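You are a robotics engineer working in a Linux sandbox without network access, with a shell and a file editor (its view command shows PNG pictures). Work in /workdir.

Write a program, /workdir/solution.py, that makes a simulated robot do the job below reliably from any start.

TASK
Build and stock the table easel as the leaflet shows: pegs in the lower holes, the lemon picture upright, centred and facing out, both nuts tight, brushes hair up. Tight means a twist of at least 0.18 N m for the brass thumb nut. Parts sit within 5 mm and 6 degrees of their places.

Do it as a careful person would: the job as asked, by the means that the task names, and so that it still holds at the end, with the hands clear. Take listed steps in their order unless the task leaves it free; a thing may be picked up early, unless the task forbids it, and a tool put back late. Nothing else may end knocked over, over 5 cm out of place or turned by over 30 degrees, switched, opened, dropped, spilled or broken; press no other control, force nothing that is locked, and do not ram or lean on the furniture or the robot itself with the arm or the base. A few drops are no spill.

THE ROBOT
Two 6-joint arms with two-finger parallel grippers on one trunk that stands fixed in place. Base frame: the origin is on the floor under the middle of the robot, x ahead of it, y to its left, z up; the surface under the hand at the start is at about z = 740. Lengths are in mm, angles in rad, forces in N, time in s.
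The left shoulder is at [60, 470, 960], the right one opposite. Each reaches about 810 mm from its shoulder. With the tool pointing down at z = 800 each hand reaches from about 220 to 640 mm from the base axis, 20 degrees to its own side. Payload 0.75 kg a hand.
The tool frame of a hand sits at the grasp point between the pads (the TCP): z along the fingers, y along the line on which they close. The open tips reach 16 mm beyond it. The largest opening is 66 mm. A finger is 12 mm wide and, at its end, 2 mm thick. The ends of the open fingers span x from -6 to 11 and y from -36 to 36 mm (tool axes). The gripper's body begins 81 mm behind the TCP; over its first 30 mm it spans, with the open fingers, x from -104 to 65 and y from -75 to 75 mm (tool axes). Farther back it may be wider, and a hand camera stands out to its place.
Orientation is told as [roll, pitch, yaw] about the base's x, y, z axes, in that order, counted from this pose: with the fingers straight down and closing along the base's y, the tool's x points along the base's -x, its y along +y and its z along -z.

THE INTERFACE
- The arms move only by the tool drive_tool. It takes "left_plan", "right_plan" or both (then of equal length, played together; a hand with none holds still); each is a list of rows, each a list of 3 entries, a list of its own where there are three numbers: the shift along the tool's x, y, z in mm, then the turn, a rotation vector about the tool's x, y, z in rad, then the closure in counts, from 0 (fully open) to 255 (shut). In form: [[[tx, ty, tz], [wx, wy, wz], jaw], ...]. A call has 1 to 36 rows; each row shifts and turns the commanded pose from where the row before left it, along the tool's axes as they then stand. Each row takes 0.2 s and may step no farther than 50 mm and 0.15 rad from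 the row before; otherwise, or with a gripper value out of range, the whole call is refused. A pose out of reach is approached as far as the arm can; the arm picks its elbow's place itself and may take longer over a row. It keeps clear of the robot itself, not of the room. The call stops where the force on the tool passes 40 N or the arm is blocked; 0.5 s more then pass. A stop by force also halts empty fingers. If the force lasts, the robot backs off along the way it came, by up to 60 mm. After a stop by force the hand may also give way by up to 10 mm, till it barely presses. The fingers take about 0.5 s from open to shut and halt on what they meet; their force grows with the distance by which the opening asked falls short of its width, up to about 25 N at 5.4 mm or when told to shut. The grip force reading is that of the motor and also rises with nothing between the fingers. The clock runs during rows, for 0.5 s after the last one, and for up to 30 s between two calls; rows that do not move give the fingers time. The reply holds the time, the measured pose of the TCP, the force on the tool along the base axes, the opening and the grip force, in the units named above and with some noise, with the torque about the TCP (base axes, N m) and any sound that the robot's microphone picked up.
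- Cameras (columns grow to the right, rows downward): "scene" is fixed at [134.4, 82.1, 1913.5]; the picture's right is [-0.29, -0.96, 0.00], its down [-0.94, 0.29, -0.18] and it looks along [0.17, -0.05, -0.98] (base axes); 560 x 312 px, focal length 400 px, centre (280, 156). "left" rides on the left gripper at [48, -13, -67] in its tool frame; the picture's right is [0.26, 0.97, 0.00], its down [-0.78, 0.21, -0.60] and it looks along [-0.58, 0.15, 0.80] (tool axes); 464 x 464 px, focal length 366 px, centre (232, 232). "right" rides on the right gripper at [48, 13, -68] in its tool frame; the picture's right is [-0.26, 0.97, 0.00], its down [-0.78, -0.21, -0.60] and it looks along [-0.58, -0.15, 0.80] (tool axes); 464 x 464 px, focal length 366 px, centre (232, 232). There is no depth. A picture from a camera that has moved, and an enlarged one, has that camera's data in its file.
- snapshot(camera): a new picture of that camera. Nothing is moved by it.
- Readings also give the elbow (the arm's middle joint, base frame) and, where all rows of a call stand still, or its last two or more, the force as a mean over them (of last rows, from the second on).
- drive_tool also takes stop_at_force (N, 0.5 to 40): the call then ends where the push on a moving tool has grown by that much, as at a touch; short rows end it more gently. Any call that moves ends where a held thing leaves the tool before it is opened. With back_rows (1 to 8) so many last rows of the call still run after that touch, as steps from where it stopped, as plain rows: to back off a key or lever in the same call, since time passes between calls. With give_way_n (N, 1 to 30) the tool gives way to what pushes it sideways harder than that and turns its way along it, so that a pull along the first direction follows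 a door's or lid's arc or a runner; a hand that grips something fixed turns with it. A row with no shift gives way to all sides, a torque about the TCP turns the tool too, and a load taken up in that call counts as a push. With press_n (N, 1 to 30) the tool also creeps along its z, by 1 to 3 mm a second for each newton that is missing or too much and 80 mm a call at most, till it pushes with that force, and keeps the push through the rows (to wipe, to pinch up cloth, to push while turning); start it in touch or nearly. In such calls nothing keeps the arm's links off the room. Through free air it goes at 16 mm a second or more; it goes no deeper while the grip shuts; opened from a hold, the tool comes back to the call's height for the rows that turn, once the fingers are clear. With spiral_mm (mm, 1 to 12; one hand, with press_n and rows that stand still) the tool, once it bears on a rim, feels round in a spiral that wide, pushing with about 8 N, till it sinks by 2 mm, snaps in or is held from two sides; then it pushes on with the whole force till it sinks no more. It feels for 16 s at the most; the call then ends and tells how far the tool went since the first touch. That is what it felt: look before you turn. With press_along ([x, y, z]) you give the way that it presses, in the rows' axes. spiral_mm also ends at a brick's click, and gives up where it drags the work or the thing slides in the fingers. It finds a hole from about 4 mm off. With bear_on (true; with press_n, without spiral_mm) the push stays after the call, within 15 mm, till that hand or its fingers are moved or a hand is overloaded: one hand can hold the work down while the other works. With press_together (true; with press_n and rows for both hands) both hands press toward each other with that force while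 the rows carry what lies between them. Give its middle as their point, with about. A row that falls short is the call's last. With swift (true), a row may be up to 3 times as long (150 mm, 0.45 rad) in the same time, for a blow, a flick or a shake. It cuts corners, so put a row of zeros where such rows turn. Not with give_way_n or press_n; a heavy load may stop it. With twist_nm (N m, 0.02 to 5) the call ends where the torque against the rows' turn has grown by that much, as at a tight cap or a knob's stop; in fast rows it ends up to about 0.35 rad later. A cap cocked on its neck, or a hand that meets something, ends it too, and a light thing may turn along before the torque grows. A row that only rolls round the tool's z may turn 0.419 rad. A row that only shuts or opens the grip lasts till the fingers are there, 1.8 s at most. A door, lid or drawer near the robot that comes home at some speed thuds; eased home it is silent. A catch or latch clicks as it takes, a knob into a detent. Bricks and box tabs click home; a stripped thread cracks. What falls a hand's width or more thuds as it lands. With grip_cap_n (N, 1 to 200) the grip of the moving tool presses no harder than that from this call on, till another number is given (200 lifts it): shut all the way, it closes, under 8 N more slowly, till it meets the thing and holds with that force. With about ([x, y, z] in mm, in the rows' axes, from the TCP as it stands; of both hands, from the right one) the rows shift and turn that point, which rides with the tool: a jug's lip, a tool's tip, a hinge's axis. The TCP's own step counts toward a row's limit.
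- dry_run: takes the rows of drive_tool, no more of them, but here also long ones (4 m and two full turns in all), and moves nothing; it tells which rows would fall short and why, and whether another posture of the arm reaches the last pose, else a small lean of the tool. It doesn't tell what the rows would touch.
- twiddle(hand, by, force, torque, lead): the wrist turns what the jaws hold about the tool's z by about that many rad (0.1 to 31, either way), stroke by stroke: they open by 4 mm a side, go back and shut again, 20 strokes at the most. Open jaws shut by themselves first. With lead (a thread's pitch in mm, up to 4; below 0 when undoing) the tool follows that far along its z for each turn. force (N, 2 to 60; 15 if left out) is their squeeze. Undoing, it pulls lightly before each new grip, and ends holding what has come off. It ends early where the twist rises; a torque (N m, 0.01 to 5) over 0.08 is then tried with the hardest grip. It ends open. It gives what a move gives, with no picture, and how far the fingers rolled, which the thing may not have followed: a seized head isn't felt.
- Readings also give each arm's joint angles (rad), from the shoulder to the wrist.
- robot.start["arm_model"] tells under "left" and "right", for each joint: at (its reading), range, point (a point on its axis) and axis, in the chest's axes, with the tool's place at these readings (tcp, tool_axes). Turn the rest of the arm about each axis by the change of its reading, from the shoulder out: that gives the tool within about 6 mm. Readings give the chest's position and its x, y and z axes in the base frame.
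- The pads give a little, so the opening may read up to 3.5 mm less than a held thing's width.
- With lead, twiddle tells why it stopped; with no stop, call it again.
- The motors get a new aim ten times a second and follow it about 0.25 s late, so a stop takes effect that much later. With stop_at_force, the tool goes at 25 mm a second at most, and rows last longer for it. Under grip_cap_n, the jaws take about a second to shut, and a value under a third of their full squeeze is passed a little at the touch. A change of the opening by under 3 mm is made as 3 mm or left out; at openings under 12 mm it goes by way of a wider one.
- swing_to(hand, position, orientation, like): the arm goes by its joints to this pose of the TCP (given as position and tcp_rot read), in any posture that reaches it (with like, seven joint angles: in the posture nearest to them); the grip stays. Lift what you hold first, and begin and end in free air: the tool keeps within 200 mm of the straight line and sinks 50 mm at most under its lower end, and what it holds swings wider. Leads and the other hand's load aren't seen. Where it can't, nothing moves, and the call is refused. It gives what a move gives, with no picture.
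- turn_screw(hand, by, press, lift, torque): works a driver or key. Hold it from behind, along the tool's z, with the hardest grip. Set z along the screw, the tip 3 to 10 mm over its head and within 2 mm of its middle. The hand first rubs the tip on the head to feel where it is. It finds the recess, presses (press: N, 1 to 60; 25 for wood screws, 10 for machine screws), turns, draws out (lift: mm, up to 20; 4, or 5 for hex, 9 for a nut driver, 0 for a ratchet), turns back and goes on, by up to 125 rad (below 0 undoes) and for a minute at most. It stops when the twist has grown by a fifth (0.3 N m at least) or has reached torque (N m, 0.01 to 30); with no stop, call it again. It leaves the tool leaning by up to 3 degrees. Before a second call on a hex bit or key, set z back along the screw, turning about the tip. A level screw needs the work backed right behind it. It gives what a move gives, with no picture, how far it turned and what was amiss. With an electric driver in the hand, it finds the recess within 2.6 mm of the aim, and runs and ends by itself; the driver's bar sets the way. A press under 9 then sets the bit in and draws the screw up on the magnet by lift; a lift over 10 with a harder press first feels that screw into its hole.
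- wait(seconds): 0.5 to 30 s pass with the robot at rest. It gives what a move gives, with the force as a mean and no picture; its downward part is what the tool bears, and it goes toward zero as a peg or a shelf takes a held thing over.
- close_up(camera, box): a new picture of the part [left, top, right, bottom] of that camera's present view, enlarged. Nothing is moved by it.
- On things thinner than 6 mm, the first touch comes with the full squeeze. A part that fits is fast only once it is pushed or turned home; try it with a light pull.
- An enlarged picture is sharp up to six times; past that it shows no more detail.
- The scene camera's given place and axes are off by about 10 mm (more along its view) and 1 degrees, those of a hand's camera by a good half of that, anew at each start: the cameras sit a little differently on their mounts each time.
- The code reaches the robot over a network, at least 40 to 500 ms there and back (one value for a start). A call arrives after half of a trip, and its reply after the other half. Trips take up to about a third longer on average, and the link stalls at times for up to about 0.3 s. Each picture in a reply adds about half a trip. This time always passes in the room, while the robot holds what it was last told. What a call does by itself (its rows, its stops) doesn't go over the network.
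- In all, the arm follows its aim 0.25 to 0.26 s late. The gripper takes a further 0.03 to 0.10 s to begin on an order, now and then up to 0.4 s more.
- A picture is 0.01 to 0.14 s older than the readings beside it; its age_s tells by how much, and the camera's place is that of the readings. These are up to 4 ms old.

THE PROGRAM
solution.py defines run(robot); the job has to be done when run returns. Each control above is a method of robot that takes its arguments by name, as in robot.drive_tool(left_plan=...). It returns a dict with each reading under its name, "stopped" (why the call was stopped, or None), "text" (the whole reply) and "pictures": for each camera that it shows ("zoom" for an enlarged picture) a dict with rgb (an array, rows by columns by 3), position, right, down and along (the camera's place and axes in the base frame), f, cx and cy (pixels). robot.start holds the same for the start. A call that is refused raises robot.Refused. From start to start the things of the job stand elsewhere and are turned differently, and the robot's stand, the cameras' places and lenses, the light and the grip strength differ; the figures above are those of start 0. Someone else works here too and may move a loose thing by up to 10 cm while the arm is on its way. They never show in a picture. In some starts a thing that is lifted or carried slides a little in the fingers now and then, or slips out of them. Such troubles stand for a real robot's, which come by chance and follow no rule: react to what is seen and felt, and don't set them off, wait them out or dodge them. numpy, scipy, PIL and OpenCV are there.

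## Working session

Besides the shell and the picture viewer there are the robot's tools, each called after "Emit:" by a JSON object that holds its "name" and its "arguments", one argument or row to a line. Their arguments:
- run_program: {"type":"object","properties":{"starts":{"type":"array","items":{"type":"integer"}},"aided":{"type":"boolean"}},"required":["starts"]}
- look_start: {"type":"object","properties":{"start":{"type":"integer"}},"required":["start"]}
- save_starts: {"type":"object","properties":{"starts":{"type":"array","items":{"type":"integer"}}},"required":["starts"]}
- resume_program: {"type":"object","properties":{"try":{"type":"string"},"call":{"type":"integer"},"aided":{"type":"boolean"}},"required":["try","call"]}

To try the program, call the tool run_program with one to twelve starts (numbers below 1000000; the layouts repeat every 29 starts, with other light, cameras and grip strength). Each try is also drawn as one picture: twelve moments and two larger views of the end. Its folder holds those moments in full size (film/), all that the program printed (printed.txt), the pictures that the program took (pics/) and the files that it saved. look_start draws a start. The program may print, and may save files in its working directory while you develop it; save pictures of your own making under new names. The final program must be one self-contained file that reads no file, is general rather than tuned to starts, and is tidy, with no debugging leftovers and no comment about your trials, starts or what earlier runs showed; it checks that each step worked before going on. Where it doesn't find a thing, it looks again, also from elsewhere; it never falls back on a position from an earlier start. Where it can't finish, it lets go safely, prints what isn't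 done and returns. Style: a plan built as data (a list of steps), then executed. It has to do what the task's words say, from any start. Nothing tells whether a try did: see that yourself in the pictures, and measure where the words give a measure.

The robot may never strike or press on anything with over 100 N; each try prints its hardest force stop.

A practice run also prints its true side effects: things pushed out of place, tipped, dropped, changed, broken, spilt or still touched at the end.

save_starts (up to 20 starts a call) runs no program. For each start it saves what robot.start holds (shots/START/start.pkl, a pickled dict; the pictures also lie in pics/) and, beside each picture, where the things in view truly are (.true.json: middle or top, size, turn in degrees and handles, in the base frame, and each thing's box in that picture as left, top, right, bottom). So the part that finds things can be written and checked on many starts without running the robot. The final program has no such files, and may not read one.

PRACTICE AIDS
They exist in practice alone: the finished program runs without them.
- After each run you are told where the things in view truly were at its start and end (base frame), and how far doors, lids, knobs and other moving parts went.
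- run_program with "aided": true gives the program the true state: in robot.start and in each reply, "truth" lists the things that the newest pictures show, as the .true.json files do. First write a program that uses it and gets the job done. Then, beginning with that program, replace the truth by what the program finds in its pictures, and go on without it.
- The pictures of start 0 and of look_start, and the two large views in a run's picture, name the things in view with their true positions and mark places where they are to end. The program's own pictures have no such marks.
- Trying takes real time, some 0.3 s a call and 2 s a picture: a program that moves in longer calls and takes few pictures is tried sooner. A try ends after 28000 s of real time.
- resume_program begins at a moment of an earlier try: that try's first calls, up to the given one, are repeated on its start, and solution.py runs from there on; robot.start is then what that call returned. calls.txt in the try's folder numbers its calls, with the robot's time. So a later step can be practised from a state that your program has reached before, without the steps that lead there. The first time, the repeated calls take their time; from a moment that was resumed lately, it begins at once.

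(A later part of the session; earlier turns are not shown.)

```bash
cd /workdir; cat dev.py harness.py
```

```text
from harness import *
def tr(t):
    c=[x for x in S.get('truth') or [] if x['name']==KIND[t.kind] and norm(np.array(x['centre'])-t.middle)<40]
    return [(x['centre'],x['yaw']) for x in c]
def nut(w,step):
    f=Screwing(step,fetch(w,step));arm=f.arm;th=f.thing
    f.begin();note(w)
    for k in range(3):
        f.align();f.watch()
        if f.miss()<step.leeway:break
    note('truth',tr(th),tr(w[step.posts[0]]))
    f.push(step.entry-3,2);f.watch();note('truth',tr(th));note(w)
    f.grip,f.angle,f.height=f.spin@inv(th.local),0,step.entry
    f.swing(-step.stroke,press=3);f.spin=f.spin@turn(Z,-step.stroke);th.loosen(.3);f.watch();note('truth',tr(th),S['reply']['text'][-600:]);note(w)
    arm.load=None;th.put(th.T,doubt(1,.02),w[step.posts[0]]);th.play=th.covariance([.2,.2,1,.005,.005,.001],th.T)
    arm.open(42);w.look(f.observer.camera,f.things,th.middle+box(*[(-28,28)]*3));note('open',f.lift,tr(th))
    for k in range(8):
        f.height=f.lift
        f.swing(0);note('back',gap(arm.T,f.step.aim(w,f.height)@f.grip));arm.shut(200);wd=arm.width
        f.swing(-step.stroke,press=1);note('turned',wd,gap(arm.T,f.step.aim(w,f.height)@turn(Z,-step.stroke)@f.grip),S['reply'][arm.name+'_wrist_torque'])
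        arm.open(42);th.loosen();r=w.look(f.observer.camera,f.things,th.middle+box(*[(-28,28)]*3));note('open',r[th],th.quality,f.lift,tr(th))
    note(w)
def run(robot):
    w,tag,f=begin(robot)
    try:
        if tag is None:survey(w)
        S['rec']=[];note(w)
        if not getattr(w,'roomy',0):make_room(w);w.roomy=1;note(w)
        for step in PLAN[:8]:
            if step.thing in w.done:continue
            note('STEP',step.thing);carry_out(w,step,2);note(w)
        nut(w,PLAN[8])
    except Exception as e:
        note(traceback.format_exc());print('FAILED',repr(e))
    save_rec()
import pickle,time,glob,os,traceback,json,lib
from lib import *
np.set_printoptions(precision=2,suppress=True,linewidth=220)
S={'calls':0,'pics':0,'reply':None,'log':None,'rows':0}
def fmt(a):
    if isinstance(a,(float,np.floating)):return '%.2f'%a
    if isinstance(a,(list,tuple)):return '['+' '.join(map(fmt,a))+']'
    if isinstance(a,np.ndarray) and a.ndim==1:return '('+' '.join(map(fmt,a))+')'
    return '-' if a is None else str(a)
def note(*a):
    if isinstance(a[0],World):return checkpoint(a[0],len(a[0].done))
    print(f"c{S['calls']} p{S['pics']}",*map(fmt,a),file=S['log'],flush=True)
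lib.note=note
def key(r):return '%.1f_%s'%(r['time'],'_'.join('%.2f'%x for x in (r['left_joint angles'][0],r['right_joint angles'][0])))
class Counting:
    def __init__(s,robot):s.r=robot;s.start=robot.start;s.Refused=robot.Refused
    def __getattr__(s,n):
        def f(**k):
            r=getattr(s.r,n)(**k);S['calls']+=1;S['pics']+=n in('snapshot','close_up');S['rows']+=len(k.get('left_plan',k.get('right_plan',[])))
            if 'left_joint angles' in r:S['reply']=r
            if r.get('truth'):S['truth']=r['truth']
            if r.get('stopped'):note('STOP',r['stopped'])
            if r.get('sound') or 'sound' in r['text'] or 'hear' in r['text']:note('SOUND',[l for l in r['text'].splitlines() if 'sound' in l or 'hear' in l])
            return r
        return f
def save_rec():
    if S.get('rec'):pickle.dump((S['reckey'],S['rec']),open(f"rec{S['recname']}.pkl",'wb'))
def checkpoint(w,tag,extra=None):
    w.call('wait',seconds=0.5);r=w.robot;w.robot=None
    pickle.dump((w,tag,extra,{k:S[k] for k in('calls','pics','rows')}),open(f"/workdir/ck/{key(S['reply'])}.pkl",'wb'));w.robot=r
    if 'rec' in S:save_rec();S['rec']=[];S['reckey']=key(S['reply']);S['recname']=S['calls']
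    note('CHECKPOINT',tag,'t=%.1f'%S['reply']['time'],key(S['reply']),'rows',S['rows'],'wall %.0f cpu %.0f'%(time.time()-S['t0'],time.process_time()))
def load(k):
    w,tag,extra,s=pickle.load(open(f'/workdir/ck/{k}.pkl','rb'))
    for t in w.things.values():t.shape=SHAPES[t.kind]
    if not hasattr(w,'done'):w.done=[p.thing for p in PLAN[:tag]]
    return w,tag,extra,s
def begin(robot):
    S['log']=open('log.txt','w');S['t0']=time.time();robot=Counting(robot)
    if robot.start['time']<5:return World(robot),None,None
    k=key(robot.start);t=float(k.split('_')[0])
    ks=[os.path.basename(f)[:-4] for f in glob.glob('/workdir/ck/*_'+k.split('_',1)[1]+'.pkl')]
    w,tag,extra,s=load(min(ks,key=lambda x:abs(float(x.split('_')[0])-t)));w.robot=robot;S['calls']=s['calls'];S['reply']=robot.start
    return w,tag,extra
def overlay(w,picture,things,name):
    im=np.ascontiguousarray(picture.rgb[...,::-1]).copy()
    for t in things:
        if not t.found:continue
        line=outline(picture,picture.camera.T,t.shape,t.T,w.backdrop([t]))
        if line is None:continue
        e,c=find_edges(picture,line,3)
        for p,ee,cc in zip(line.pixels[::2],e[::2],c[::2]):
            cv2.circle(im,tuple(np.rint(p*8).astype(int)),7,(0,255,0) if cc>.3 and abs(ee)<2*line.grain else (255,0,0) if cc>.3 else (0,0,255),-1,cv2.LINE_AA,3)
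    os.makedirs('ov',exist_ok=True);cv2.imwrite(f'ov_{name}.jpg',im)
def look(w,camera,things,points=None,jolted=True):
    picture=w.shoot(camera,None if points is None else w.window(camera,camera.T,points))
    if 'rec' in S:S['rec'].append(dict(call=S['calls'],q=[a.joints.reading.copy() for a in w.arms],width=[a.width for a in w.arms],camera=camera.name,pic=(picture.rgb,picture.focal,picture.centre+0.5),things=[t.name for t in things],truth=S.get('truth'),jolted=jolted))
    r={t:(w.track if jolted else w.measure)(picture,t) for t in things if t.found};overlay(w,picture,things,'%04d'%S['calls']);return r
if not os.environ.get('NOOV'):World.look=look
def force(arm):
    r=S['reply'];return np.array(r[arm.name+'_force']),arm.excess()*1000
KIND={'base':'easel base','upright':'easel upright','peg':'ledge peg','ledge':'canvas ledge','canvas':'small lemon canvas','clamp':'canvas clamp','rail':'easel head rail','nut':'brass thumb nut','cup':'teal water cup','yellow pot':'little yellow pot','green pot':'little green pot','red brush':'short red brush','blue brush':'short blue brush','holder':'canvas holder','rack':'peg holder'}
def true_of(t):
    tr=S.get('truth') or []
    c=[np.array(x['centre'],float) for x in tr if x['name']==KIND.get(t.kind)]
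    return min(c,key=lambda p:norm(p-t.middle)) if c else None
```

```bash
cd /workdir; cat src/c_vision.py src/d_belief.py
```

```text
# ---------------------------------------------------------------- fitting models to pictures

def tone(rgb):
    """Brightness and two hues, all as logarithms, so that a camera's gains only shift them."""
    level = np.log(np.asarray(rgb, np.float32) + 12)
    red, green, blue = np.moveaxis(level, -1, 0)
    return np.stack([level.mean(-1) * 0.6, red - green, (red + green) / 2 - blue], -1)


class Picture:
    """An image with its lens and the camera that took it."""

    def __init__(self, camera, rgb, focal, centre):
        self.camera, self.rgb, self.focal, self.centre = camera, rgb, focal, np.array(centre) - 0.5
        self.size = np.array(rgb.shape[1::-1])
        self.blurred = {}

    def pixels(self, points):
        return points[..., :2] / np.maximum(points[..., 2:], 1e-3) * self.focal + self.centre

    def rays(self, pixels):
        return unit(np.c_[(pixels - self.centre) / self.focal, np.ones(len(pixels))])

    def holds(self, pixels, margin=0):
        return ((pixels > margin) & (pixels < self.size - 1 - margin)).all(-1)

    def sample(self, pixels, blur=1):
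        if blur not in self.blurred:
            self.blurred[blur] = cv2.GaussianBlur(self.rgb.astype(np.float32), (0, 0), 0.8 * blur)
        pixels = pixels.astype(np.float32)
        return cv2.remap(self.blurred[blur], pixels[..., 0], pixels[..., 1], cv2.INTER_LINEAR,
                         borderMode=cv2.BORDER_REPLICATE)


IN_HOLE = -0.5


def cast(origin, rays, placed):
    """Depth, paint, shade and index of the placed shape that each ray meets first."""
    depth, shades = np.full(len(rays), 1e6), np.full(len(rays), np.nan)
    paint, who = np.zeros(len(rays), int), np.full(len(rays), -1)
    for k, (shape, T) in enumerate(placed):
        middle = move(T, shape.middle) - origin
        near = np.flatnonzero(middle @ middle - (rays @ middle) ** 2 < shape.radius ** 2)
        if not len(near):
            continue
        start, along = (origin - T[:3, 3]) @ T[:3, :3], rays[near] @ T[:3, :3]
        for solid in shape.solids:
            middle = solid.middle - start
            close = middle @ middle - (along @ middle) ** 2 < solid.radius ** 2
            if not close.any():
                continue
            entry, leave, face = solid.span(start, along[close])
            shade = 0.2 * (solid.normals[face] @ T[2, :3] - 1)
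            for hole in solid.holes:
                first, last, _ = hole.span(start, along[close])
                through = (first <= entry + 0.01) & (last > entry)
                entry, shade = np.where(through, last, entry), np.where(through, IN_HOLE, shade)
            met = (entry < leave - 0.01) & (entry > 0) & (entry < depth[near[close]])
            i = near[close][met]
            depth[i], paint[i], shades[i], who[i] = entry[met], PAINTS[solid.colour], shade[met], k
    return depth, paint, shades, who


@dataclass
class Outline:
    """Points on a shape's visible edges: where they should show, and how they move with its pose."""
    pixels: np.ndarray
    across: np.ndarray
    contrast: np.ndarray
    slopes: np.ndarray
    scale: float
    outward: np.ndarray = None

    @property
    def grain(self):
        """How many pixels an edge may be off."""
        return np.hypot(0.4, 0.12 * self.scale)

    @property
    def weight(self):
        """What each point counts for, since neighbours err together."""
        return min(30 / len(self.pixels), 0.5) / self.grain ** 2

    def weights(self, trust):
        """The same as a matrix, for points trusted that much, allowing that the shape looks swollen or shrunk."""
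        each = self.weight * trust
        common = each * self.outward
        return np.diag(each) - np.outer(common, common) / (common @ self.outward + (1.5 * self.grain) ** -2)


def outline(picture, C, shape, T, others, count=240):
    """The outline of a shape at T among others, seen from C; None where too little of it shows."""
    local = inv(C) @ T
    eye, edges = inv(local)[:3, 3], []
    for solid in shape.solids:
        facing = np.sum((eye - solid.edges[:, :1]) * solid.faces, 2) > 0
        edges.append(solid.edges[(facing[:, 0] != facing[:, 1]) | (facing.all(1) & solid.sharp)])
        edges += [hole.edges[hole.sharp] for hole in solid.holes]
    edges = np.vstack(edges)
    lengths = norm(edges[:, 1] - edges[:, 0])
    run = (np.arange(8 * count) + 0.5) / (8 * count) * lengths.sum()
    ends = np.cumsum(lengths)
    k = np.searchsorted(ends, run)
    along = (edges[k, 1] - edges[k, 0]) / lengths[k, None]
    points = edges[k, 1] - along * (ends[k] - run)[:, None]
    seen = move(local, points)
    pixels = picture.pixels(seen)
    tangent = picture.pixels(move(local, points + 0.1 * along)) - pixels
    i = np.flatnonzero((seen[:, 2] > 15) & picture.holds(pixels, 4) & (norm(tangent) * seen[:, 2] > 0.025 * picture.focal))
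    i = i[np.sort(np.unique(np.floor(pixels[i] / 2) @ (1, 4096), return_index=True)[1])]
    if len(i) < 10:
        return None
    i = i[np.unique(np.linspace(0, len(i) - 1, 2 * count).astype(int))]
    points, seen, pixels, across = points[i], seen[i], pixels[i], unit(tangent[i])[:, ::-1] * (1, -1)
    rays = picture.rays(np.vstack([pixels - 1.2 * across, pixels + 1.2 * across])) @ C[:3, :3].T
    depth, paint, shade, who = (a.reshape(2, -1) for a in cast(C[:3, 3], rays, [(shape, T)] + others))
    beyond, leeway = depth - norm(seen), 1.5 + 6 * norm(seen) / picture.focal
    contrast = np.diff(TONES[paint] + shade[..., None] * X, axis=0)[0]
    contrast[(paint == PAINTS['brass']).any(0) & (norm(contrast) > 0.07)] = np.nan
    keep = ((beyond.min(0) > -leeway) & (np.abs(beyond).min(0) < leeway) & (who == 0).any(0)
            & ~(norm(contrast) < 0.07) & (paint != PAINTS['black']).all(0))
    if keep.sum() < 10:
        return None
    pull = np.c_[across, -np.sum(across * seen[:, :2], 1) / seen[:, 2]] * picture.focal / seen[:, 2:] @ local[:3, :3]
    return Outline(pixels[keep], across[keep], unit(contrast[keep]), np.c_[pull, np.cross(points, pull)][keep],
                   picture.focal / np.median(seen[keep, 2]), np.diff(1.0 * (who == 0), axis=0)[0, keep])


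def responses(picture, line, reach, step=1):
    """Across each point of an outline: how well the picture shows its contrast there, and any contrast."""
    offsets = step * np.arange(-reach - 1, reach + 2)[None, :, None] * line.across[:, None]
    sideways = 1.5 * step * line.across[:, None, ::-1] * (1, -1)
    profile = sum(picture.sample(line.pixels[:, None] + offsets + k * sideways, step) for k in (-1, 0, 1)) / 3
    tones = tone(profile)
    change = (tones[:, 2:] - tones[:, :-2]) / 2
    match = np.sum(change * line.contrast[:, None], 2)
    score = np.where(np.isnan(match), 0.7 * norm(change), np.maximum(match, 0) ** 2 / (norm(change) + 1e-6))
    return score, norm(profile[:, 2:] - profile[:, :-2])


def find_edges(picture, line, reach):
    """How many pixels off each point its edge is found, and how clearly."""
    score, raw = responses(picture, line, reach)
    offsets, rows = np.arange(-reach, reach + 1), np.arange(len(score))
    inner, peaks = score[:, 1:-1], np.zeros_like(score)
    peaks[:, 1:-1] = inner * ((inner >= score[:, :-2]) & (inner > score[:, 2:]))
    k = (np.sqrt(np.minimum(peaks, 0.12)) * np.exp(-0.5 * (offsets / (0.8 * reach)) ** 2)).argmax(1)
    clarity = np.clip((peaks[rows, k] - 0.008) / 0.025, 0, 1)
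    k = np.clip(k, 2, len(offsets) - 3)
    k = k + np.stack([raw[rows, k - 1], raw[rows, k], raw[rows, k + 1]]).argmax(0) - 1
    a, b, c = raw[rows, k - 1], raw[rows, k], raw[rows, k + 1]
    return offsets[k] + np.clip((a - c) / (2 * np.minimum(a - 2 * b + c, -1e-6)), -1, 1), clarity


DRAWS = np.random.default_rng(0).standard_normal((2400, 6))


def search(picture, line, spread):
    """The step, within a spread of poses, that lays an outline best on the picture's edges."""
    thin = slice(None, None, len(line.pixels) // 120 + 1)
    line = Outline(line.pixels[thin], line.across[thin], line.contrast[thin], line.slopes[thin], line.scale)
    J, prior = line.slopes, np.linalg.inv(spread)
    sway = np.sqrt(np.sum(J @ spread * J, 1).max())
    if sway < 1.2:
        return np.zeros(6)
    step = int(sway / 10) + 1
    reach = int(3.5 * sway / step) + 4
    score = np.minimum(responses(picture, line, reach, step)[0] / 0.05, 1)
    steps = DRAWS @ np.linalg.cholesky(spread).T * np.linspace(0, 1.5, len(DRAWS))[:, None] ** 0.3
    for width in np.geomspace(max(sway / step / 2.5, 1), 0.7, 4):
        smooth = gaussian_filter1d(score, width, axis=1) * (1 + width / 1.5) ** 0.7
        at = np.clip(np.rint(steps @ J.T / step).astype(int) + reach, 0, 2 * reach)
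        merit = 40 * smooth[np.arange(len(J)), at].mean(1) - 0.5 * np.sum(steps @ prior * steps, 1)
        best = steps[np.argsort(-merit)[:24]]
        narrower = np.linalg.inv(prior + 3 * J.T @ J / len(J) / (width * step) ** 2)
        steps = np.vstack([best, np.repeat(best, 50, 0) + DRAWS[:1200] @ np.linalg.cholesky(narrower).T * 0.7])
    return best[0]


@dataclass
class Fit:
    """A pose found in a picture, the share of its outline's points that were seen there, and what that tells."""
    T: np.ndarray
    quality: float
    count: int
    information: np.ndarray


def fit(picture, C, shape, T, others, spread, sought=None):
    """Fits a shape, believed to be at T with that covariance, to a picture; None if it doesn't show."""
    line = outline(picture, C, shape, T, others)
    if line is None:
        return None
    prior, step = np.linalg.inv(spread), search(picture, line, spread if sought is None else sought)
    for reach in (5, 4, 3):
        line = outline(picture, C, shape, nudge(T, step), others)
        if line is None:
            return None
        error, clarity = find_edges(picture, line, reach)
        J, more = line.slopes, np.zeros(6)
        for width in np.linspace(reach / 2, max(reach / 4, 1.5 * line.grain), 4):
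            pull = J.T @ line.weights(clarity / (1 + ((error - J @ more) / width) ** 2) ** 2)
            information = pull @ J
            more = np.linalg.solve(information + prior, pull @ error - prior @ step)
        step = step + more
        if reach < 5 and np.abs(J @ more).max() < 0.4:
            break
    good = (clarity > 0.3) & (np.abs(error - J @ more) < 2 * line.grain)
    ways = (line.across @ np.array([np.cos(np.arange(12) * np.pi / 12), np.sin(np.arange(12) * np.pi / 12)])) ** 4
    worst = ((good @ ways + 3 * good.mean()) / (ways.sum(0) + 3)).min()
    return Fit(nudge(T, step), (good.mean() + worst) / 2, len(good), information)


# ---------------------------------------------------------------- what is believed of the world

class Filter:
    """The joint covariance of all small errors. Its members keep the best guesses themselves."""
    SIZE = 180

    def __init__(self):
        self.P, self.members, self.used = np.zeros((self.SIZE, self.SIZE)), [], 0

    def enrol(self, member, count):
        member.slot = slice(self.used, self.used + count)
        self.used += count
        self.members.append(member)

    def reset(self, slot, covariance):
        self.P[slot], self.P[:, slot] = 0, 0
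        self.P[slot, slot] = covariance

    def spread(self, G):
        return G @ self.P @ G.T + np.diag([0.04] * 3 + [0.0004] * 3) ** 2

    def correct(self, G, step):
        change = self.P @ G.T @ np.linalg.solve(self.spread(G), step)
        for member in self.members:
            member.absorb(change[member.slot])

    def narrowed(self, G, information):
        link = self.P @ G.T
        P = self.P - link @ np.linalg.solve(np.eye(6) + information @ self.spread(G), information) @ link.T
        return (P + P.T) / 2


class Frame:
    """A pose that is known roughly, in the base frame or riding on a parent."""

    def __init__(self, belief, name):
        self.belief, self.name, self.parent, self.local = belief, name, None, None
        belief.enrol(self, 6)

    @property
    def T(self):
        return self.local if self.parent is None else self.parent.T @ self.local

    def absorb(self, change):
        if self.local is not None:
            self.local = nudge(self.local, change)

    def slopes(self):
        """Its twist in the base frame for each error that the filter holds."""
        J = np.zeros((6, Filter.SIZE)) if self.parent is None else self.parent.slopes()
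        J[:, self.slot] = adjoint(self.T)
        return J

    def covariance(self, sigmas, pivot):
        """That of shifts and turns along the axes of a pivot, told in its own axes."""
        A = adjoint(inv(self.T) @ pivot)
        return A @ np.diag(np.square(sigmas)) @ A.T

    def put(self, T, sigmas, parent=None, pivot=None):
        self.parent, self.local = parent, T if parent is None else inv(parent.T) @ T
        self.belief.reset(self.slot, self.covariance(sigmas, shift(T[:3, 3]) if pivot is None else pivot))


def doubt(shifted, turned_by):
    return np.array([shifted] * 3 + [turned_by] * 3)


def flat_doubt(shifted, turned_by):
    return np.array([shifted, shifted, 0.15, 0.001, 0.001, turned_by])


def relative(frame, to):
    """How the filter's errors move a frame, in its own axes, as seen from another."""
    return adjoint(inv(frame.T)) @ (frame.slopes() - to.slopes())


class Thing(Frame):
    """A thing of the job or near it; until it is found it has no pose."""

    def __init__(self, belief, name, kind):
        super().__init__(belief, name)
        self.kind, self.shape, self.handled, self.play, self.quality = kind, SHAPES[kind], False, None, None
        self.last_seen = None

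    def loosen(self, share=1.0):
        """Allows that it has moved by a share of its play."""
        if self.play is not None:
            self.belief.P[self.slot, self.slot] += share ** 2 * self.play

    def lose(self):
        self.last_seen, self.parent, self.local = self.middle, None, None

    @property
    def found(self):
        return self.local is not None and (not isinstance(self.parent, Thing) or self.parent.found)

    @property
    def middle(self):
        return move(self.T, self.shape.middle)


class Joints:
    """An arm's true angles: the readings plus a fixed error, one that drifts with posture, and rounding."""
    FIXED, DRIFT, ROUNDING = np.array([0.02, 0.01, 0.012, 0.045, 0.03, 0.04]), 0.0018, 0.0005

    def __init__(self, belief, side, reading):
        self.belief, self.side, self.reading, self.errors = belief, side, reading, np.zeros((3, 6))
        belief.enrol(self, 18)
        belief.reset(self.slot, np.diag(np.r_[self.FIXED, [self.DRIFT] * 6, [self.ROUNDING] * 6] ** 2))

    @property
    def q(self):
        return self.reading + self.errors.sum(0)

    @property
    def T(self):
        return forward(self.side, self.q)

    def absorb(self, change):
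        self.errors += change.reshape(3, 6)

    def slopes(self):
        J = np.zeros((6, Filter.SIZE))
        J[:, self.slot] = np.tile(screws(self.side, self.q), 3)
        return J

    def moved(self, reading):
        kept = np.exp(-norm(reading - self.reading) / 0.6)
        keep, P = np.repeat([1, kept, 0], 6), self.belief.P
        P[self.slot] *= keep[:, None]
        P[:, self.slot] *= keep
        P[self.slot, self.slot] += np.diag(np.repeat([0, self.DRIFT, self.ROUNDING], 6) ** 2 * (1 - keep ** 2))
        self.errors *= keep.reshape(3, 6)
        self.reading = reading
```

```bash
cd /workdir; cat src/e_arm.py src/f_world.py
```

```text
# ---------------------------------------------------------------- driving an arm

def joint_reading(reply, name):
    return np.delete(np.array(reply[name + '_joint angles'], float), 2)


def told_pose(shot):
    u, _, v = np.linalg.svd(np.array([shot['right'], shot['down'], shot['along']]).T)
    return pose(u @ v, shot['position'])


def hand_spheres(side):
    """Points with radii that cover a gripper and, apart from it, one finger."""
    def cover(pieces):
        skins = [Solid(points).skin(spacing) for points, spacing, _ in pieces]
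        return np.vstack([np.c_[skin, np.full(len(skin), piece[2])] for skin, piece in zip(skins, pieces)])
    return (cover([(piece, 16, 4) for piece in hand_pieces(side)]),
            cover([(FINGER_TIP, 5, 0), (FINGER_ROOT, 11, 1.5)]))


class Arm:
    """An arm with its gripper and camera. It offsets each command by the joints' sag and friction."""
    PARKED = np.array([-0.9, -0.5, 1.7, 0.0, 1.5, 0.0])
    MASSES = ((1, 0.8, (20, 0, 200)), (2, 0.7, (0, 0, 160)), (5, 0.9, (0, 0, 90)))
    SOFTNESS = np.array([0, 2.75, 2.55, 9, 4.5, 0]) / 1000
    FRICTION = np.array([4, 12, 6.5, 4, 4, 5]) / 1000
    GRAIN = np.array([0.1] * 3 + [np.radians(0.01)] * 3)  # the robot rounds each row to this

    def __init__(self, world, name):
        self.world, self.name, self.side = world, name, SIDES[name]
        start = world.robot.start
        self.joints = Joints(world.belief, self.side, joint_reading(start, name))
        self.camera = Frame(world.belief, name)
        self.camera.put(told_pose(start['pictures'][name]), doubt(5, 0.008), self.joints)
        self.hand, self.finger = hand_spheres(self.side)
        self.width, self.jaw, self.load, self.held_width = start[name + '_grip_width'], 0, None, None
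        self.way, self.turned_at, self.learned, self.trust = np.ones(6, int), None, np.zeros((2, 6)), 0
        self.sent, self.aim, self.views = None, None, 0

    @property
    def q(self):
        return self.joints.q

    @property
    def T(self):
        return self.joints.T

    def placed(self, q=None, opening=None):
        """Its links and fingers as placed shapes."""
        frames, opening = chain(self.side, self.q if q is None else q), opening or self.width
        return ([(UPPER_LINK, frames[1]), (LOWER_LINK, frames[2]), (HANDS[self.side], frames[6])]
                + [(FINGERS[sign], frames[6] @ shift(0, sign * opening / 2, 0)) for sign in (1, -1)])

    def spheres(self, postures, opening):
        """Centres, for each posture, and radii of spheres that cover the arm."""
        frames, finger = chain(self.side, postures), self.finger + (0, opening / 2, 0, 0)
        links = [(6, np.vstack([self.hand, finger, finger * (1, -1, 1, 1)])),
                 (2, np.array([(0, 0, z, 46.0) for z in range(0, 301, 30)])),
                 (1, np.array([(0, 0, z, 55.0) for z in range(180, 301, 40)]))]
        centres = [points[:, :3] @ frames[k][:, :3, :3].transpose(0, 2, 1) + frames[k][:, None, :3, 3]
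                   for k, points in links]
        return np.concatenate(centres, 1), np.concatenate([points[:, 3] for _, points in links])

    def sag(self, q):
        frames, S, torque = chain(self.side, q), screws(self.side, q), np.zeros(6)
        for k, mass, centre in self.MASSES:
            torque[:k + 1] += 9.8e-3 * mass * (S[:3].T + np.cross(S[3:].T, move(frames[k], centre)))[:k + 1, 2]
        return self.SOFTNESS * torque

    def lag(self, q):
        """How far a command has to lie beyond joints that have come to rest."""
        return self.sag(q) + self.learned[(self.way + 1) // 2, range(6)]

    def excess(self):
        return self.sent - self.joints.reading - self.joints.errors[2] - self.lag(self.q)

    def learn(self):
        """Corrects the lag by where the last free move ended, as far as the readings and pictures tell."""
        used = (self.way + 1) // 2, range(6)
        self.learned[used], self.trust = np.clip(self.learned[used] + self.trust * self.excess(), -0.016, 0.016), 0

    def anchor(self):
        """Makes the commanded pose known by naming it."""
        q = self.joints.reading + self.sag(self.q)
        T = forward(self.side, q)
        try:
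            self.world.call('swing_to', hand=self.name, position=T[:3, 3].tolist(), like=np.insert(q, 2, 0).tolist(),
                            orientation=Rotation.from_matrix(T[:3, :3] @ DOWN).as_euler('xyz').tolist())
        except self.world.robot.Refused:
            pass
        self.sent, self.aim, self.trust = q, T, 0

    def send(self, commands, **options):
        rows, longer = [], 3 if options.get('swift') else 1
        for T in forward(self.side, np.array(commands)):
            step = gap(self.aim, T)
            parts = int(max(norm(step[:3]) / 49, norm(step[3:]) / 0.148) / longer) + 1
            for here in [nudge(self.aim, step * (k + 1) / parts) for k in range(parts)]:
                row = np.rint(gap(self.aim, here) / self.GRAIN) * self.GRAIN
                self.aim = nudge(self.aim, row)
                rows.append([row[:3].tolist(), row[3:].tolist(), self.jaw])
        self.sent = commands[-1]
        for k in range(0, len(rows), 36):
            stopped = self.world.call('drive_tool', **{self.name + '_plan': rows[k:k + 36]}, **options)['stopped']
            if stopped:
                self.anchor()
                raise Trouble(f'the {self.name} arm was stopped: {stopped}')

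    def commands(self, path, pace):
        """Those that lead through the postures of a path by at most pace mm a row."""
        tools, turns = forward(self.side, path), np.abs(np.diff(path, axis=0))
        strides = np.maximum(norm(np.diff(tools[:, :3, 3], axis=0)), 260 * norm(turns))
        run = np.r_[0, np.cumsum(strides + 1e-6)]
        for count in itertools.count(1):
            ramp = np.minimum(np.minimum(np.arange(count) + 1, count - np.arange(count)), max(1, min(pace / 8, 4)))
            if run[-1] * ramp.max() / ramp.sum() <= pace:
                break
        stops = np.r_[0, np.cumsum(ramp)] / ramp.sum() * run[-1]
        postures = np.array([np.interp(stops, run, column) for column in path.T]).T
        commands = []
        for k, q in enumerate(postures):
            ahead = postures[k:] - q
            change = ahead[(np.abs(ahead) > 0.0015).argmax(0), range(6)]
            way = np.where(change != 0, np.sign(change), self.way).astype(int)
            self.way, self.turned_at = way, np.where(way != self.way, q, self.turned_at)
            commands.append(q - self.joints.errors[:2].sum(0) + self.lag(q) + self.FRICTION * self.way)
        return commands + commands[-1:]

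    def follow(self, *legs, pace=35.0, touching=False):
        self.learn()
        commands, start, self.turned_at = [], self.q, self.q
        for leg in legs:
            path = np.vstack([start, leg])
            commands, start = commands + self.commands(path, pace), path[-1]
        self.send(commands + commands[-1:] * (pace < 15) + [commands[-1] - self.FRICTION * self.way], swift=pace > 40)
        if np.abs(self.excess()).max() > 0.09:
            self.anchor()
            raise Trouble(f'the {self.name} arm did not get where it was sent')
        self.trust = (0.25 if pace > 25 else 0.45) * (self.way * (start - self.turned_at) > 0.005) * (not touching)

    def straight(self, start, T):
        path = inverse(self.side, between(start, T))
        if slack(path).min() < -0.09 or np.abs(np.diff(np.vstack([self.q, path]), axis=0)).max() > 0.5:
            raise Trouble(f'the {self.name} arm cannot go straight there')
        return path

    def go(self, T, pace=12.0, touching=False):
        """Takes the tool to a pose in a straight line."""
        self.follow(self.straight(self.T, T)[1:], pace=pace, touching=touching)

    def run_up(self, T, back):
        """Comes to a pose from a little way back, so that all joints have taken up their slack for going on."""
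        path = self.straight(shift(back) @ T, T)
        run = path[-1] - path[0]
        way = np.where(np.abs(run) > 0.0005, np.sign(run), self.way)
        run = way * np.maximum(way * run, 0.008)
        self.follow([path[-1] - run], [path[-1] - run / 4], path[-1:], pace=5)

    def off_by(self, T):
        step = gap(self.T, T)
        return max(norm(step[:3]), 80 * norm(step[3:]))

    def settle(self, T, back, within=1.3):
        """Goes to a pose and tries again, from a little way back, until the readings agree."""
        self.go(T)
        for _ in range(3):
            if self.off_by(T) > within:
                self.run_up(T, back)

    def open(self, width):
        self.jaw = int(round(255 * (1 - np.clip(width, 0, WIDEST) / WIDEST)))
        self.send([self.sent] * 2)

    def shut(self, force):
        self.learn()
        self.jaw = 255
        self.send([self.sent] * 3, grip_cap_n=force)


# ---------------------------------------------------------------- the world: looking and keeping clear

THINGS = {'base': 'base', 'leaflet': 'leaflet', 'canvas': 'canvas', 'holder': 'holder', 'rack': 'rack',
          'ledge': 'ledge', 'upright 1': 'upright', 'upright 2': 'upright', 'rail': 'rail', 'clamp': 'clamp',
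          'cup': 'cup', 'yellow pot': 'yellow pot', 'green pot': 'green pot', 'red brush': 'red brush',
          'blue brush': 'blue brush', 'nut 1': 'nut', 'nut 2': 'nut', 'peg 1': 'peg', 'peg 2': 'peg'}
PLATFORM = Shape([Solid(box((-200, 170), (-900, 900), (600, 845)))]
                 + [Solid(box((-20, 140), (y - 80, y + 80), (845, 1010))) for y in (-470, 470)])
UNSEEN = Shape([Solid(box((200, 1100), (-900, 900), (TABLE_Z, TABLE_Z + 160)))])
SEEN = 0.48


class World:
    """The robot, the things on the table and what the pictures tell of them."""

    def __init__(self, robot):
        self.robot, self.belief, self.random = robot, Filter(), np.random.default_rng(0)
        self.arms = [Arm(self, name) for name in SIDES]
        self.things = {name: Thing(self.belief, name, kind) for name, kind in THINGS.items()}
        self.lenses = {name: Picture(None, shot['rgb'], shot['f'], (shot['cx'], shot['cy']))
                       for name, shot in robot.start['pictures'].items()}
        self.table, self.surveyed, self.done = np.array([(450.0, 0.0), (451.0, 1.0)]), False, []

    def __getitem__(self, name):
        return self.things[name]

    def other(self, arm):
        return self.arms[arm is self.arms[0]]

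    def holder_of(self, thing):
        return next((arm for arm in self.arms if arm.load is thing), None)

    def swap(self, one, other):
        self.things[one], self.things[other] = self[other], self[one]
        self[one].name, self[other].name = one, other

    def relocate(self, thing, T):
        """Notes that a thing has been taken from where it rested."""
        if self['holder'].parent is thing:
            self['holder'].put(self['holder'].T, flat_doubt(4, 0.04))
        thing.parent, thing.local = None, T

    def call(self, control, **arguments):
        reply = getattr(self.robot, control)(**arguments)
        for arm in self.arms:
            if arm.name + '_joint angles' in reply:
                reading, arm.width = joint_reading(reply, arm.name), reply[arm.name + '_grip_width']
                if arm.name + '_plan' in arguments or np.abs(reading - arm.joints.reading).max() > 1e-4:
                    arm.joints.moved(reading)
        return reply

    def placed(self, without=()):
        return [(thing.shape, thing.T) for thing in self.things.values() if thing.found and thing not in without]

    def backdrop(self, without=()):
        """All that a camera may see."""
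        top = Shape([Solid(box(*self.table.T, (TABLE_Z - 30, TABLE_Z)), 'table')])
        return self.placed(without) + [(top, np.eye(4))] + [part for arm in self.arms for part in arm.placed()]

    def window(self, camera, C, points):
        """The part of a camera's view, as left, top, right and bottom, that shows some points enlarged."""
        lens = self.lenses[camera.name]
        pixels = np.clip(lens.pixels(move(inv(C), points)), 0, lens.size)
        share = np.clip(((np.ptp(pixels, axis=0) + 16) / lens.size).max(), 1 / 4, 1)
        corner = np.clip((pixels.min(0) + pixels.max(0) - share * lens.size) / 2, 0, (1 - share) * lens.size)
        return np.rint(np.r_[corner, corner + share * lens.size]).astype(int).tolist()

    def shoot(self, camera, window=None):
        if window is None or window[2] - window[0] > 0.8 * self.lenses[camera.name].size[0]:
            shot = self.call('snapshot', camera=camera.name)['pictures'][camera.name]
        else:
            shot = self.call('close_up', camera=camera.name, box=window)['pictures']['zoom']
        return Picture(camera, shot['rgb'], shot['f'], (shot['cx'], shot['cy']))

    def measure(self, picture, thing, sought=None):
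        """Corrects the belief by a thing's edges in a picture. True if seen, False if missed, None if hidden."""
        for again in (True, True, False):
            G = relative(thing, picture.camera)
            found = fit(picture, picture.camera.T, thing.shape, thing.T, self.backdrop([thing]),
                        self.belief.spread(G), sought)
            thing.quality = found and found.quality
            if found is None or found.count < 22:
                return None
            if found.quality < SEEN:
                return False
            step = gap(thing.T, found.T)
            self.belief.correct(G, step)
            if not again or norm(step[:3]) < 4 and norm(step[3:]) < 0.03:
                self.belief.P = self.belief.narrowed(G, found.information)
                return True

    def track(self, picture, thing):
        """Measures a thing that may have been jolted since it was last seen."""
        if thing.play is not None:
            spread, others = self.belief.spread(relative(thing, picture.camera)), self.backdrop([thing])
            calm, wild = (fit(picture, picture.camera.T, thing.shape, thing.T, others, spread + share * thing.play)
                          for share in (0, 1))
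            if calm and wild and wild.count > 30 and wild.quality > max(calm.quality + 0.08, SEEN + 0.07):
                thing.loosen()
        return self.measure(picture, thing)

    def look(self, camera, things, points=None, jolted=True):
        """Measures things in a new picture, enlarged around the points if any are given."""
        picture = self.shoot(camera, None if points is None else self.window(camera, camera.T, points))
        return {thing: (self.track if jolted else self.measure)(picture, thing) for thing in things if thing.found}

    def obstacles(self, arm, without=()):
        unseen = [] if self.surveyed else [(UNSEEN, np.eye(4))]
        return self.placed([arm.load, *without]) + self.other(arm).placed() + [(PLATFORM, np.eye(4))] + unseen


def clearance(points, radii, obstacles, floor=TABLE_Z, most=30.0):
    """For each set of spheres, its least distance from the table and the obstacles, up to a most."""
    least = np.minimum((points[..., 2] - radii).min(1) - floor, most)
    low, high = (points - radii[:, None]).min(1) - most, (points + radii[:, None]).max(1) + most
    for shape, T in obstacles:
        corners = move(T, box(*zip(shape.low, shape.high)))
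        sets = np.flatnonzero(((low < corners.max(0)) & (high > corners.min(0))).all(1) & (least > -3))
        local = (points[sets] - T[:3, 3]) @ T[:3, :3]
        i, j = np.nonzero(np.maximum(shape.low - local, local - shape.high).max(2) - radii < least[sets, None])
        if len(i):
            distance = np.min([solid.distance(local[i, j]) for solid in shape.solids], 0)
            np.minimum.at(least, sets[i], distance - radii[j])
    return least


def arm_clearance(arm, postures, obstacles, opening=None, laden=False, floor=TABLE_Z):
    """The clearance of an arm, and of its load if laden, in each posture."""
    points, radii = arm.spheres(postures, arm.width if opening is None else opening)
    if laden and arm.load:
        skin, tools = move(arm.load.local, SKINS[arm.load.kind]), forward(arm.side, postures)
        points = np.concatenate([points, skin @ tools[:, :3, :3].transpose(0, 2, 1) + tools[:, None, :3, 3]], 1)
        radii = np.r_[radii, np.zeros(len(skin))]
    return clearance(points, radii, obstacles, floor)


SKINS = {kind: shape.skin(max(6, shape.radius / 10)) for kind, shape in SHAPES.items()}
KEPT_UPRIGHT = ('cup', 'yellow pot', 'green pot')


def route(arm, goal, margin=18.0):
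    """Postures that take an arm to a goal posture clear of everything, by way of random ones if need be."""
    world, start = arm.world, arm.q
    obstacles, weights = world.obstacles(arm), np.array([550, 500, 400, 130, 220, 110])
    ends = arm_clearance(arm, np.array([start, goal]), obstacles, laden=True) - 1.5

    def lean(postures):
        if arm.load is None or arm.load.kind not in KEPT_UPRIGHT:
            return np.zeros(len(postures))
        return angle_between((forward(arm.side, postures) @ arm.load.local)[:, :3, 2], Z)

    def passable(postures):
        room = [end + 0.08 * norm((postures - q) * weights) for end, q in zip(ends, (start, goal))]
        return ((arm_clearance(arm, postures, obstacles, laden=True) >= np.minimum(np.minimum(*room), margin))
                & (lean(postures) < lean(np.array([start, goal])).max() + 0.5))

    def leg(a, b):
        return np.linspace(a, b, int(norm((b - a) * weights) / 18) + 2)

    def around(q):
        """Postures above and behind one."""
        tools = [shift(0, 0, up) @ forward(arm.side, q) @ shift(0, 0, -back)
                 for up, back in ((70, 0), (180, 0), (320, 0), (0, 70), (80, 70), (200, 140))]
        return np.vstack([inverse(arm.side, np.array(tools)), q - np.outer((0.25, 0.55, 0.9), np.eye(6)[1])])

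    nodes, verdicts = np.array([start, goal]), {}
    for spread in (0, 0.2, 0.3, 0.5, 0.5, 1, 1, 1.5, 2):
        extra = np.vstack([around(start), around(goal)])
        if spread:
            mixed = nodes[world.random.integers(len(nodes), size=(2, 30))]
            extra = mixed[0] + world.random.uniform(0, 0.5, (30, 1)) * (mixed[1] - mixed[0])
            extra += spread * (world.random.normal(0, (0.3, 0.25, 0.3, 0.5, 0.4, 0.5), (30, 6)) - (0, 0.3, 0, 0, 0, 0))
        extra = extra[slack(extra) > 0]
        nodes = np.vstack([nodes, extra[passable(extra)]]) if len(extra) else nodes
        lengths = norm((nodes[:, None] - nodes) * weights) + 120
        for _ in range(80):
            failed = np.array([edge for edge, passed in verdicts.items() if not passed], int).reshape(-1, 2)
            blame = 15 * np.bincount(failed.ravel(), minlength=len(nodes))
            costs = lengths + blame + blame[:, None]
            costs[failed[:, 0], failed[:, 1]] = costs[failed[:, 1], failed[:, 0]] = np.inf
            before = dijkstra(costs, indices=1, return_predecessors=True)[1]
            if before[0] < 0:
                break
            way = [0]
            while way[-1] != 1:
                way.append(before[way[-1]])
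            for i, j in zip(way, way[1:]):
                if (i, j) not in verdicts:
                    verdicts[i, j] = passable(leg(nodes[i], nodes[j])).all()
                if not verdicts[i, j]:
                    break
            else:
                return [leg(nodes[i], nodes[j]) for i, j in zip(way, way[1:])]
    raise Trouble(f'no way was found for the {arm.name} arm')


def drive(arm, legs):
    for leg in legs:
        arm.follow(leg[1:], pace=40.0 if arm.load else 80.0)


def travel(arm, goal):
    if np.abs(goal - arm.q).max() > 0.02:
        drive(arm, route(arm, goal))


def park(*arms):
    for arm in arms:
        if np.abs(Arm.PARKED - arm.q).max() > 0.15:
            travel(arm, Arm.PARKED)
```

```bash
cd /workdir; cat src/h_grasp.py
```

```text
# ---------------------------------------------------------------- choosing grasps

@dataclass
class Grasps:
    """Tool poses in a thing's frame, with the width that each takes and a cost."""
    T: np.ndarray
    width: np.ndarray
    cost: np.ndarray

    def __add__(self, more):
        return Grasps(*(np.concatenate(pair) for pair in zip(vars(self).values(), vars(more).values())))


def pinches(closing, width, spots, ahead=-Z, angles=range(0, 360, 10)):
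    """Grasps that close along an axis at some points, given with costs, and come from a fan of directions."""
    tools, costs = [], []
    for (point, cost), angle, sign in itertools.product(spots, angles, (1, -1)):
        along = move(turn(closing, np.radians(angle)), ahead)
        axes = np.c_[np.cross(sign * closing, along), sign * closing, along]
        tools.append(pose(axes, point - axes @ PAD))
        costs.append(cost)
    return Grasps(np.array(tools), np.full(len(costs), float(width)), np.array(costs, float))


def lengthwise(x, z, farthest, weight):
    return [((x, y, z), weight * abs(y) / 50) for y in np.linspace(-farthest, farthest, 13)]


POST_SPOTS = [((0, 0, z), abs(z - 120) / 50) for z in range(90, 220, 20)]
GRASPS = {
    'upright': pinches(Y, 22, POST_SPOTS) + pinches(X, 14, POST_SPOTS),
    'ledge': pinches(X, 52, lengthwise(-10, 7, 96, 2)),
    'clamp': pinches(X, 49, lengthwise(-8.5, 13, 84, 2)),
    'rail': pinches(X, 24, lengthwise(0, 7, 54, 1.5)) + pinches(Z, 14, lengthwise(0, 7, 54, 1.5), X),
    'canvas': pinches(X, 16, [((0, y, 114), abs(y) / 50) for y in range(-75, 76, 15)]
                      + [((0, y, z), 2) for y in (-78, 78) for z in (55, 70, 85, 100)]),
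    'peg': pinches(Y, 14, [((0, 0, 34), 0)], angles=range(0, 121, 6)),
    'nut': pinches(Y, 25.5, [((0, 0, 13), 0)], angles=range(0, 91, 6)),
    'cup': pinches(Y, 49.5, [((0, 0, 43), 0)], angles=range(0, 81, 10)),
    **{f'{colour} pot': pinches(Y, 31.5, [((0, 0, 32), 0)], angles=range(0, 81, 10)) for colour in ('yellow', 'green')},
    **{f'{colour} brush': pinches(Y, 11, [((0, 0, 80), 0), ((0, 0, 55), 1.5), ((0, 0, 112), 1.5)], angles=range(20, 121, 10)) for colour in ('red', 'blue')}}
HOVER, RETREAT = 70.0, 50.0
LEANS = np.array([0, 0.15, 0.25, 0.35, 0.43, 0.5])
HANDED_OVER = ('canvas', 'ledge', 'clamp', 'rail', 'red brush', 'blue brush')


def backed(tool, distance):
    return tool @ shift(0, 0, -distance)


def tipped(lean):
    """A canvas that is too far for an upright hand is pulled forward by its top, so that its holder tips."""
    return turn_about((-30, 0, -HOLDER_FLOOR), Y, -lean)


def forked(lean):
    """How the open hand is set against a grasp to reach over the top of a canvas that it is going to tip."""
    return turn_about((8, 0, 130), Y, -1.6 * lean) @ shift(-20 * (lean > 0), 0, 0)


def hand_at(arm, tool, opening):
    """An arm's links at a tool pose and backed off from there."""
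    return [part for back in (0, RETREAT) for part in arm.placed(inverse(arm.side, backed(tool, back)), opening)]


@dataclass
class Target:
    """Where a thing is to go, the straight way by which it comes in, seen from there, what will be beside
    it, and how far it is to be turned clockwise there."""
    T: np.ndarray
    out: np.ndarray
    distance: float
    beside: tuple = ()
    kind: str = 'fitted'
    stroke: float = 0.0


def on_table(T):
    return Target(T, Z, 35.0, kind='table')


def aloft(T, beside=()):
    return Target(T, Z, 0.0, beside, 'aloft')


@dataclass
class Station:
    """Where a tool takes or leaves a thing, how wide it opens there, and how far it tips the thing."""
    cost: float
    tool: np.ndarray = None
    opening: float = 0.0
    lean: float = 0.0


def cheapest(choices):
    return min(choices, key=lambda choice: choice.cost)


class Reach:
    """How well an arm can hold a thing at a target by each grasp. The costs are lower bounds until worked out."""

    def __init__(self, arm, thing, target, wanted=None, turns=24, grasps=None, leans=(0,)):
        self.arm, self.thing, self.target, self.grasps = arm, thing, target, grasps or GRASPS[thing.kind]
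        self.which = np.flatnonzero(np.ones(len(self.grasps.T)) if wanted is None else wanted)
        self.tools = target.T @ symmetries(thing.shape, turns).repeat(len(leans), 0) @ self.grasps.T[self.which, None]
        self.leans, self.stations = np.resize(leans, self.tools.shape[1]), {}
        self.strain = np.square(self.leans / 0.35) + self.lift_off_table()
        forks, tips = (target.T @ np.array([way(lean) for lean in self.leans]) @ inv(target.T) for way in (forked, tipped))
        shares = np.linspace(0, 1, 4 + int(target.distance / 50))
        self.postures = inverse(arm.side, np.stack(
            [backed(forks @ self.tools, share * (RETREAT if target.kind == 'fitted' else HOVER)) for share in (1, 0.6, 0.25, 0)]
            + [tips @ shift(share * target.distance * target.out) @ self.tools for share in shares]
            + [target.T @ turn(Z, -angle) @ inv(target.T) @ self.tools for angle in np.arange(target.stroke, 0, -0.2)[::-1]], 2))
        room = slack(self.postures).min(-1)
        fine = (room > 0.02) & (np.abs(np.diff(self.postures, axis=-2)).max((-1, -2)) < 0.7)
        self.strain += np.where(fine, 3 * np.square(np.maximum(1 - room / 0.35, 0)), np.inf)
        self.costs = np.full(len(self.grasps.T), np.inf)
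        self.costs[self.which] = self.strain.min(1)

    def lift_off_table(self):
        """Raises the tools where the fingers would touch the table; gives the cost of that."""
        lowest = (self.tools[..., 2, :3:2] @ np.vstack([FINGER_TIP, FINGER_ROOT])[:, ::2].T).min(-1) + self.tools[..., 2, 3]
        rise = np.maximum(TABLE_Z + 2 - lowest, 0)
        self.tools[..., 2, 3] += rise
        level = (np.abs(self.tools[..., 2, 1]) < 0.2) & (self.tools[..., 2, 2] < 0.3)
        return np.where((rise < 6.5) & (level | (self.target.kind != 'table')), np.square(rise / 4), np.inf)

    def station(self, g):
        """The best station for a grasp, with the opening that leaves most room."""
        if g not in self.stations:
            self.stations[g] = cheapest([Station(np.inf), *self.tried(g, np.searchsorted(self.which, g))])
            self.costs[g] = self.stations[g].cost
        return self.stations[g]

    def tried(self, g, row):
        obstacles = self.arm.world.placed([self.thing]) + [(PLATFORM, np.eye(4)), *self.target.beside]
        width, some, best = self.grasps.width[g], np.flatnonzero(self.strain[row] < np.inf), np.inf

        def room(postures, opening, *more):
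            return arm_clearance(self.arm, postures, obstacles + list(more), opening, floor=TABLE_Z - 5)

        def cost(least):
            return np.where(least > 1, np.square(np.maximum(7 - least, 0)) / 8, np.inf)

        rooms = room(self.postures[row, some, 4], width) if len(some) else np.zeros(0)
        bounds = self.strain[row, some] + cost(rooms)
        for k in np.argsort(bounds)[:16]:
            if bounds[k] >= best - 0.2:
                break
            postures, lean = self.postures[row, some[k]], self.leans[some[k]]
            laden = room(postures[4:], width).min()
            openings = np.unique(np.minimum(width + np.array([WIDEST] if lean else [7, 12, 18, 28]), WIDEST))
            previous = np.inf
            for opening in openings if laden > 1 else ():
                least = min(laden, room(postures[:4], opening, (self.thing.shape, self.target.T)).min())
                total = self.strain[row, some[k]] + cost(least) + (openings[-1] - opening) / 50
                if total >= previous:
                    break
                yield Station(total, self.tools[row, some[k]], opening, lean)
                best, previous = min(best, total), total


@dataclass
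class Carry:
    """One arm's way of taking a thing to a target."""
    cost: float
    arm: Arm = None
    width: float = 0.0
    pick: Station = None
    drop: Station = None
    target: Target = None


def link(start, end, liking=0.0):
    """The best carry between two reaches of an arm."""
    best, own = Carry(np.inf), start.grasps.cost + liking
    for _ in range(1500):
        g = (own + start.costs + end.costs).argmin()
        if own[g] + start.costs[g] + end.costs[g] >= best.cost - 0.2:
            break
        if g not in end.stations:
            end.station(g)
        elif g not in start.stations:
            start.station(g)
        if g in start.stations and g in end.stations:
            best = cheapest([best, Carry(own[g] + start.costs[g] + end.costs[g], start.arm, start.grasps.width[g],
                                         start.station(g), end.station(g), end.target)])
    return best


def free_places(world, thing, count, ys, height=0.0):
    """Random places within some bounds of y, well clear of everything, on the table or about that high above it."""
    rest = Template(thing.shape, X if thing.kind == 'upright' else Z)
    spots = world.random.uniform((250, ys[0], -np.pi), (620, ys[1], np.pi), (40 * count, 3))
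    poses = np.array([rest.pose(spot) for spot in spots])
    poses[:, 2, 3] += height * world.random.uniform(0.6, 1.4, len(poses))
    skins = SKINS[thing.kind] @ poses[:, :3, :3].transpose(0, 2, 1) + poses[:, None, :3, 3]
    room = clearance(skins, np.zeros(skins.shape[1]), world.placed([thing]), 0, 70)
    inside = ((skins[..., :2] > world.table[0] + 25) & (skins[..., :2] < world.table[1] - 25)).all((1, 2))
    before = move(inv(world['base'].T), poses[:, :3, 3]) - (0, 50, 0)
    before = (before[:, 0] < 0) | (np.abs(before[:, 1]) > 260)
    return poses[inside & before & (room > (60 if height else 24))][:count]


def pickers(world, thing):
    """The reaches for a thing where it is: in a hand, on the table or on the easel."""
    giver = world.holder_of(thing)
    if giver:
        return [Reach(world.other(giver), thing, aloft(thing.T, hand_at(giver, giver.T, giver.width + 20)))]
    place = on_table(thing.T) if thing.parent is None else Target(thing.T, Z, 0.0)
    leans = LEANS if world['holder'].parent is thing else (0,)
    return [Reach(arm, thing, place, turns=72, leans=leans) for arm in world.arms]


def relay(starts, ends, by_air):
    """The whole cost and the first carry of the best way found by a place on the table or by the other hand."""
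    thing, world, options = starts[0].thing, starts[0].arm.world, []
    for T in free_places(world, thing, 80 if thing.shape.symmetry else 30, (-250, 250 if by_air else 600), 150 * by_air):
        place = aloft(T) if by_air else on_table(T)
        drops, picks = ([Reach(each.arm, thing, place, each.costs < np.inf, 12) for each in some] for some in (starts, ends))
        options += [(start, drop, pick, end) for start, drop in zip(starts, drops) for pick, end in zip(picks, ends)
                    if not by_air or start.arm is not end.arm]
    total, best, own = np.inf, None, GRASPS[thing.kind].cost
    for _ in range(40):
        bounds = [(own + a.costs + b.costs).min() + (own + c.costs + d.costs).min() for a, b, c, d in options]
        if min(bounds, default=np.inf) >= total - 0.5:
            break
        start, drop, pick, end = options.pop(np.argmin(bounds))
        first = link(start, drop, by_air * world.random.uniform(-0.02, 0.02) * start.grasps.T[:, 1, 3])
        if first.cost < np.inf:
            if by_air:
                pick.target = aloft(drop.target.T, hand_at(first.arm, first.drop.tool, first.width + 20))
            cost = first.cost + link(pick, end).cost
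            total, best = (cost, first) if cost < total else (total, best)
    return total, best


def plan_fetch(world, thing, target):
    """The first carry that brings a thing toward a target: straight there, to the table or to the other hand."""
    starts, ends = pickers(world, thing), [Reach(arm, thing, target) for arm in world.arms]
    best = cheapest(link(start, end) for start in starts for end in ends if start.arm is end.arm)
    total = best.cost
    for by_air, detour in ((False, 4.0), (True, 6.0)):
        if total > detour + 1.5 and (thing.kind in HANDED_OVER if by_air else thing.kind != 'canvas'):
            cost, first = relay(starts, ends, by_air)
            total, best = (cost + detour, first) if cost + detour < total else (total, best)
    return replace(best, cost=total)


def plan_moves(world, thing, ys):
    """Carries of a thing to free places on the table, the best first."""
    carries = [link(start, Reach(start.arm, thing, on_table(T), start.costs < np.inf, 12))
               for start, T in itertools.product(pickers(world, thing), free_places(world, thing, 30, ys))]
    return sorted((carry for carry in carries if carry.cost < np.inf), key=lambda carry: carry.cost)


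def reach_as_held(arm, target, turns=24):
    return Reach(arm, arm.load, target, turns=turns, grasps=Grasps(inv(arm.load.local)[None], np.array([arm.width]), np.zeros(1)))


def station_for(arm, target):
    """The best way to bring what a hand holds to a target."""
    station = reach_as_held(arm, target).station(0)
    if station.cost == np.inf:
        raise Trouble(f'the {arm.load.name} cannot be brought there as it is held')
    return station
```

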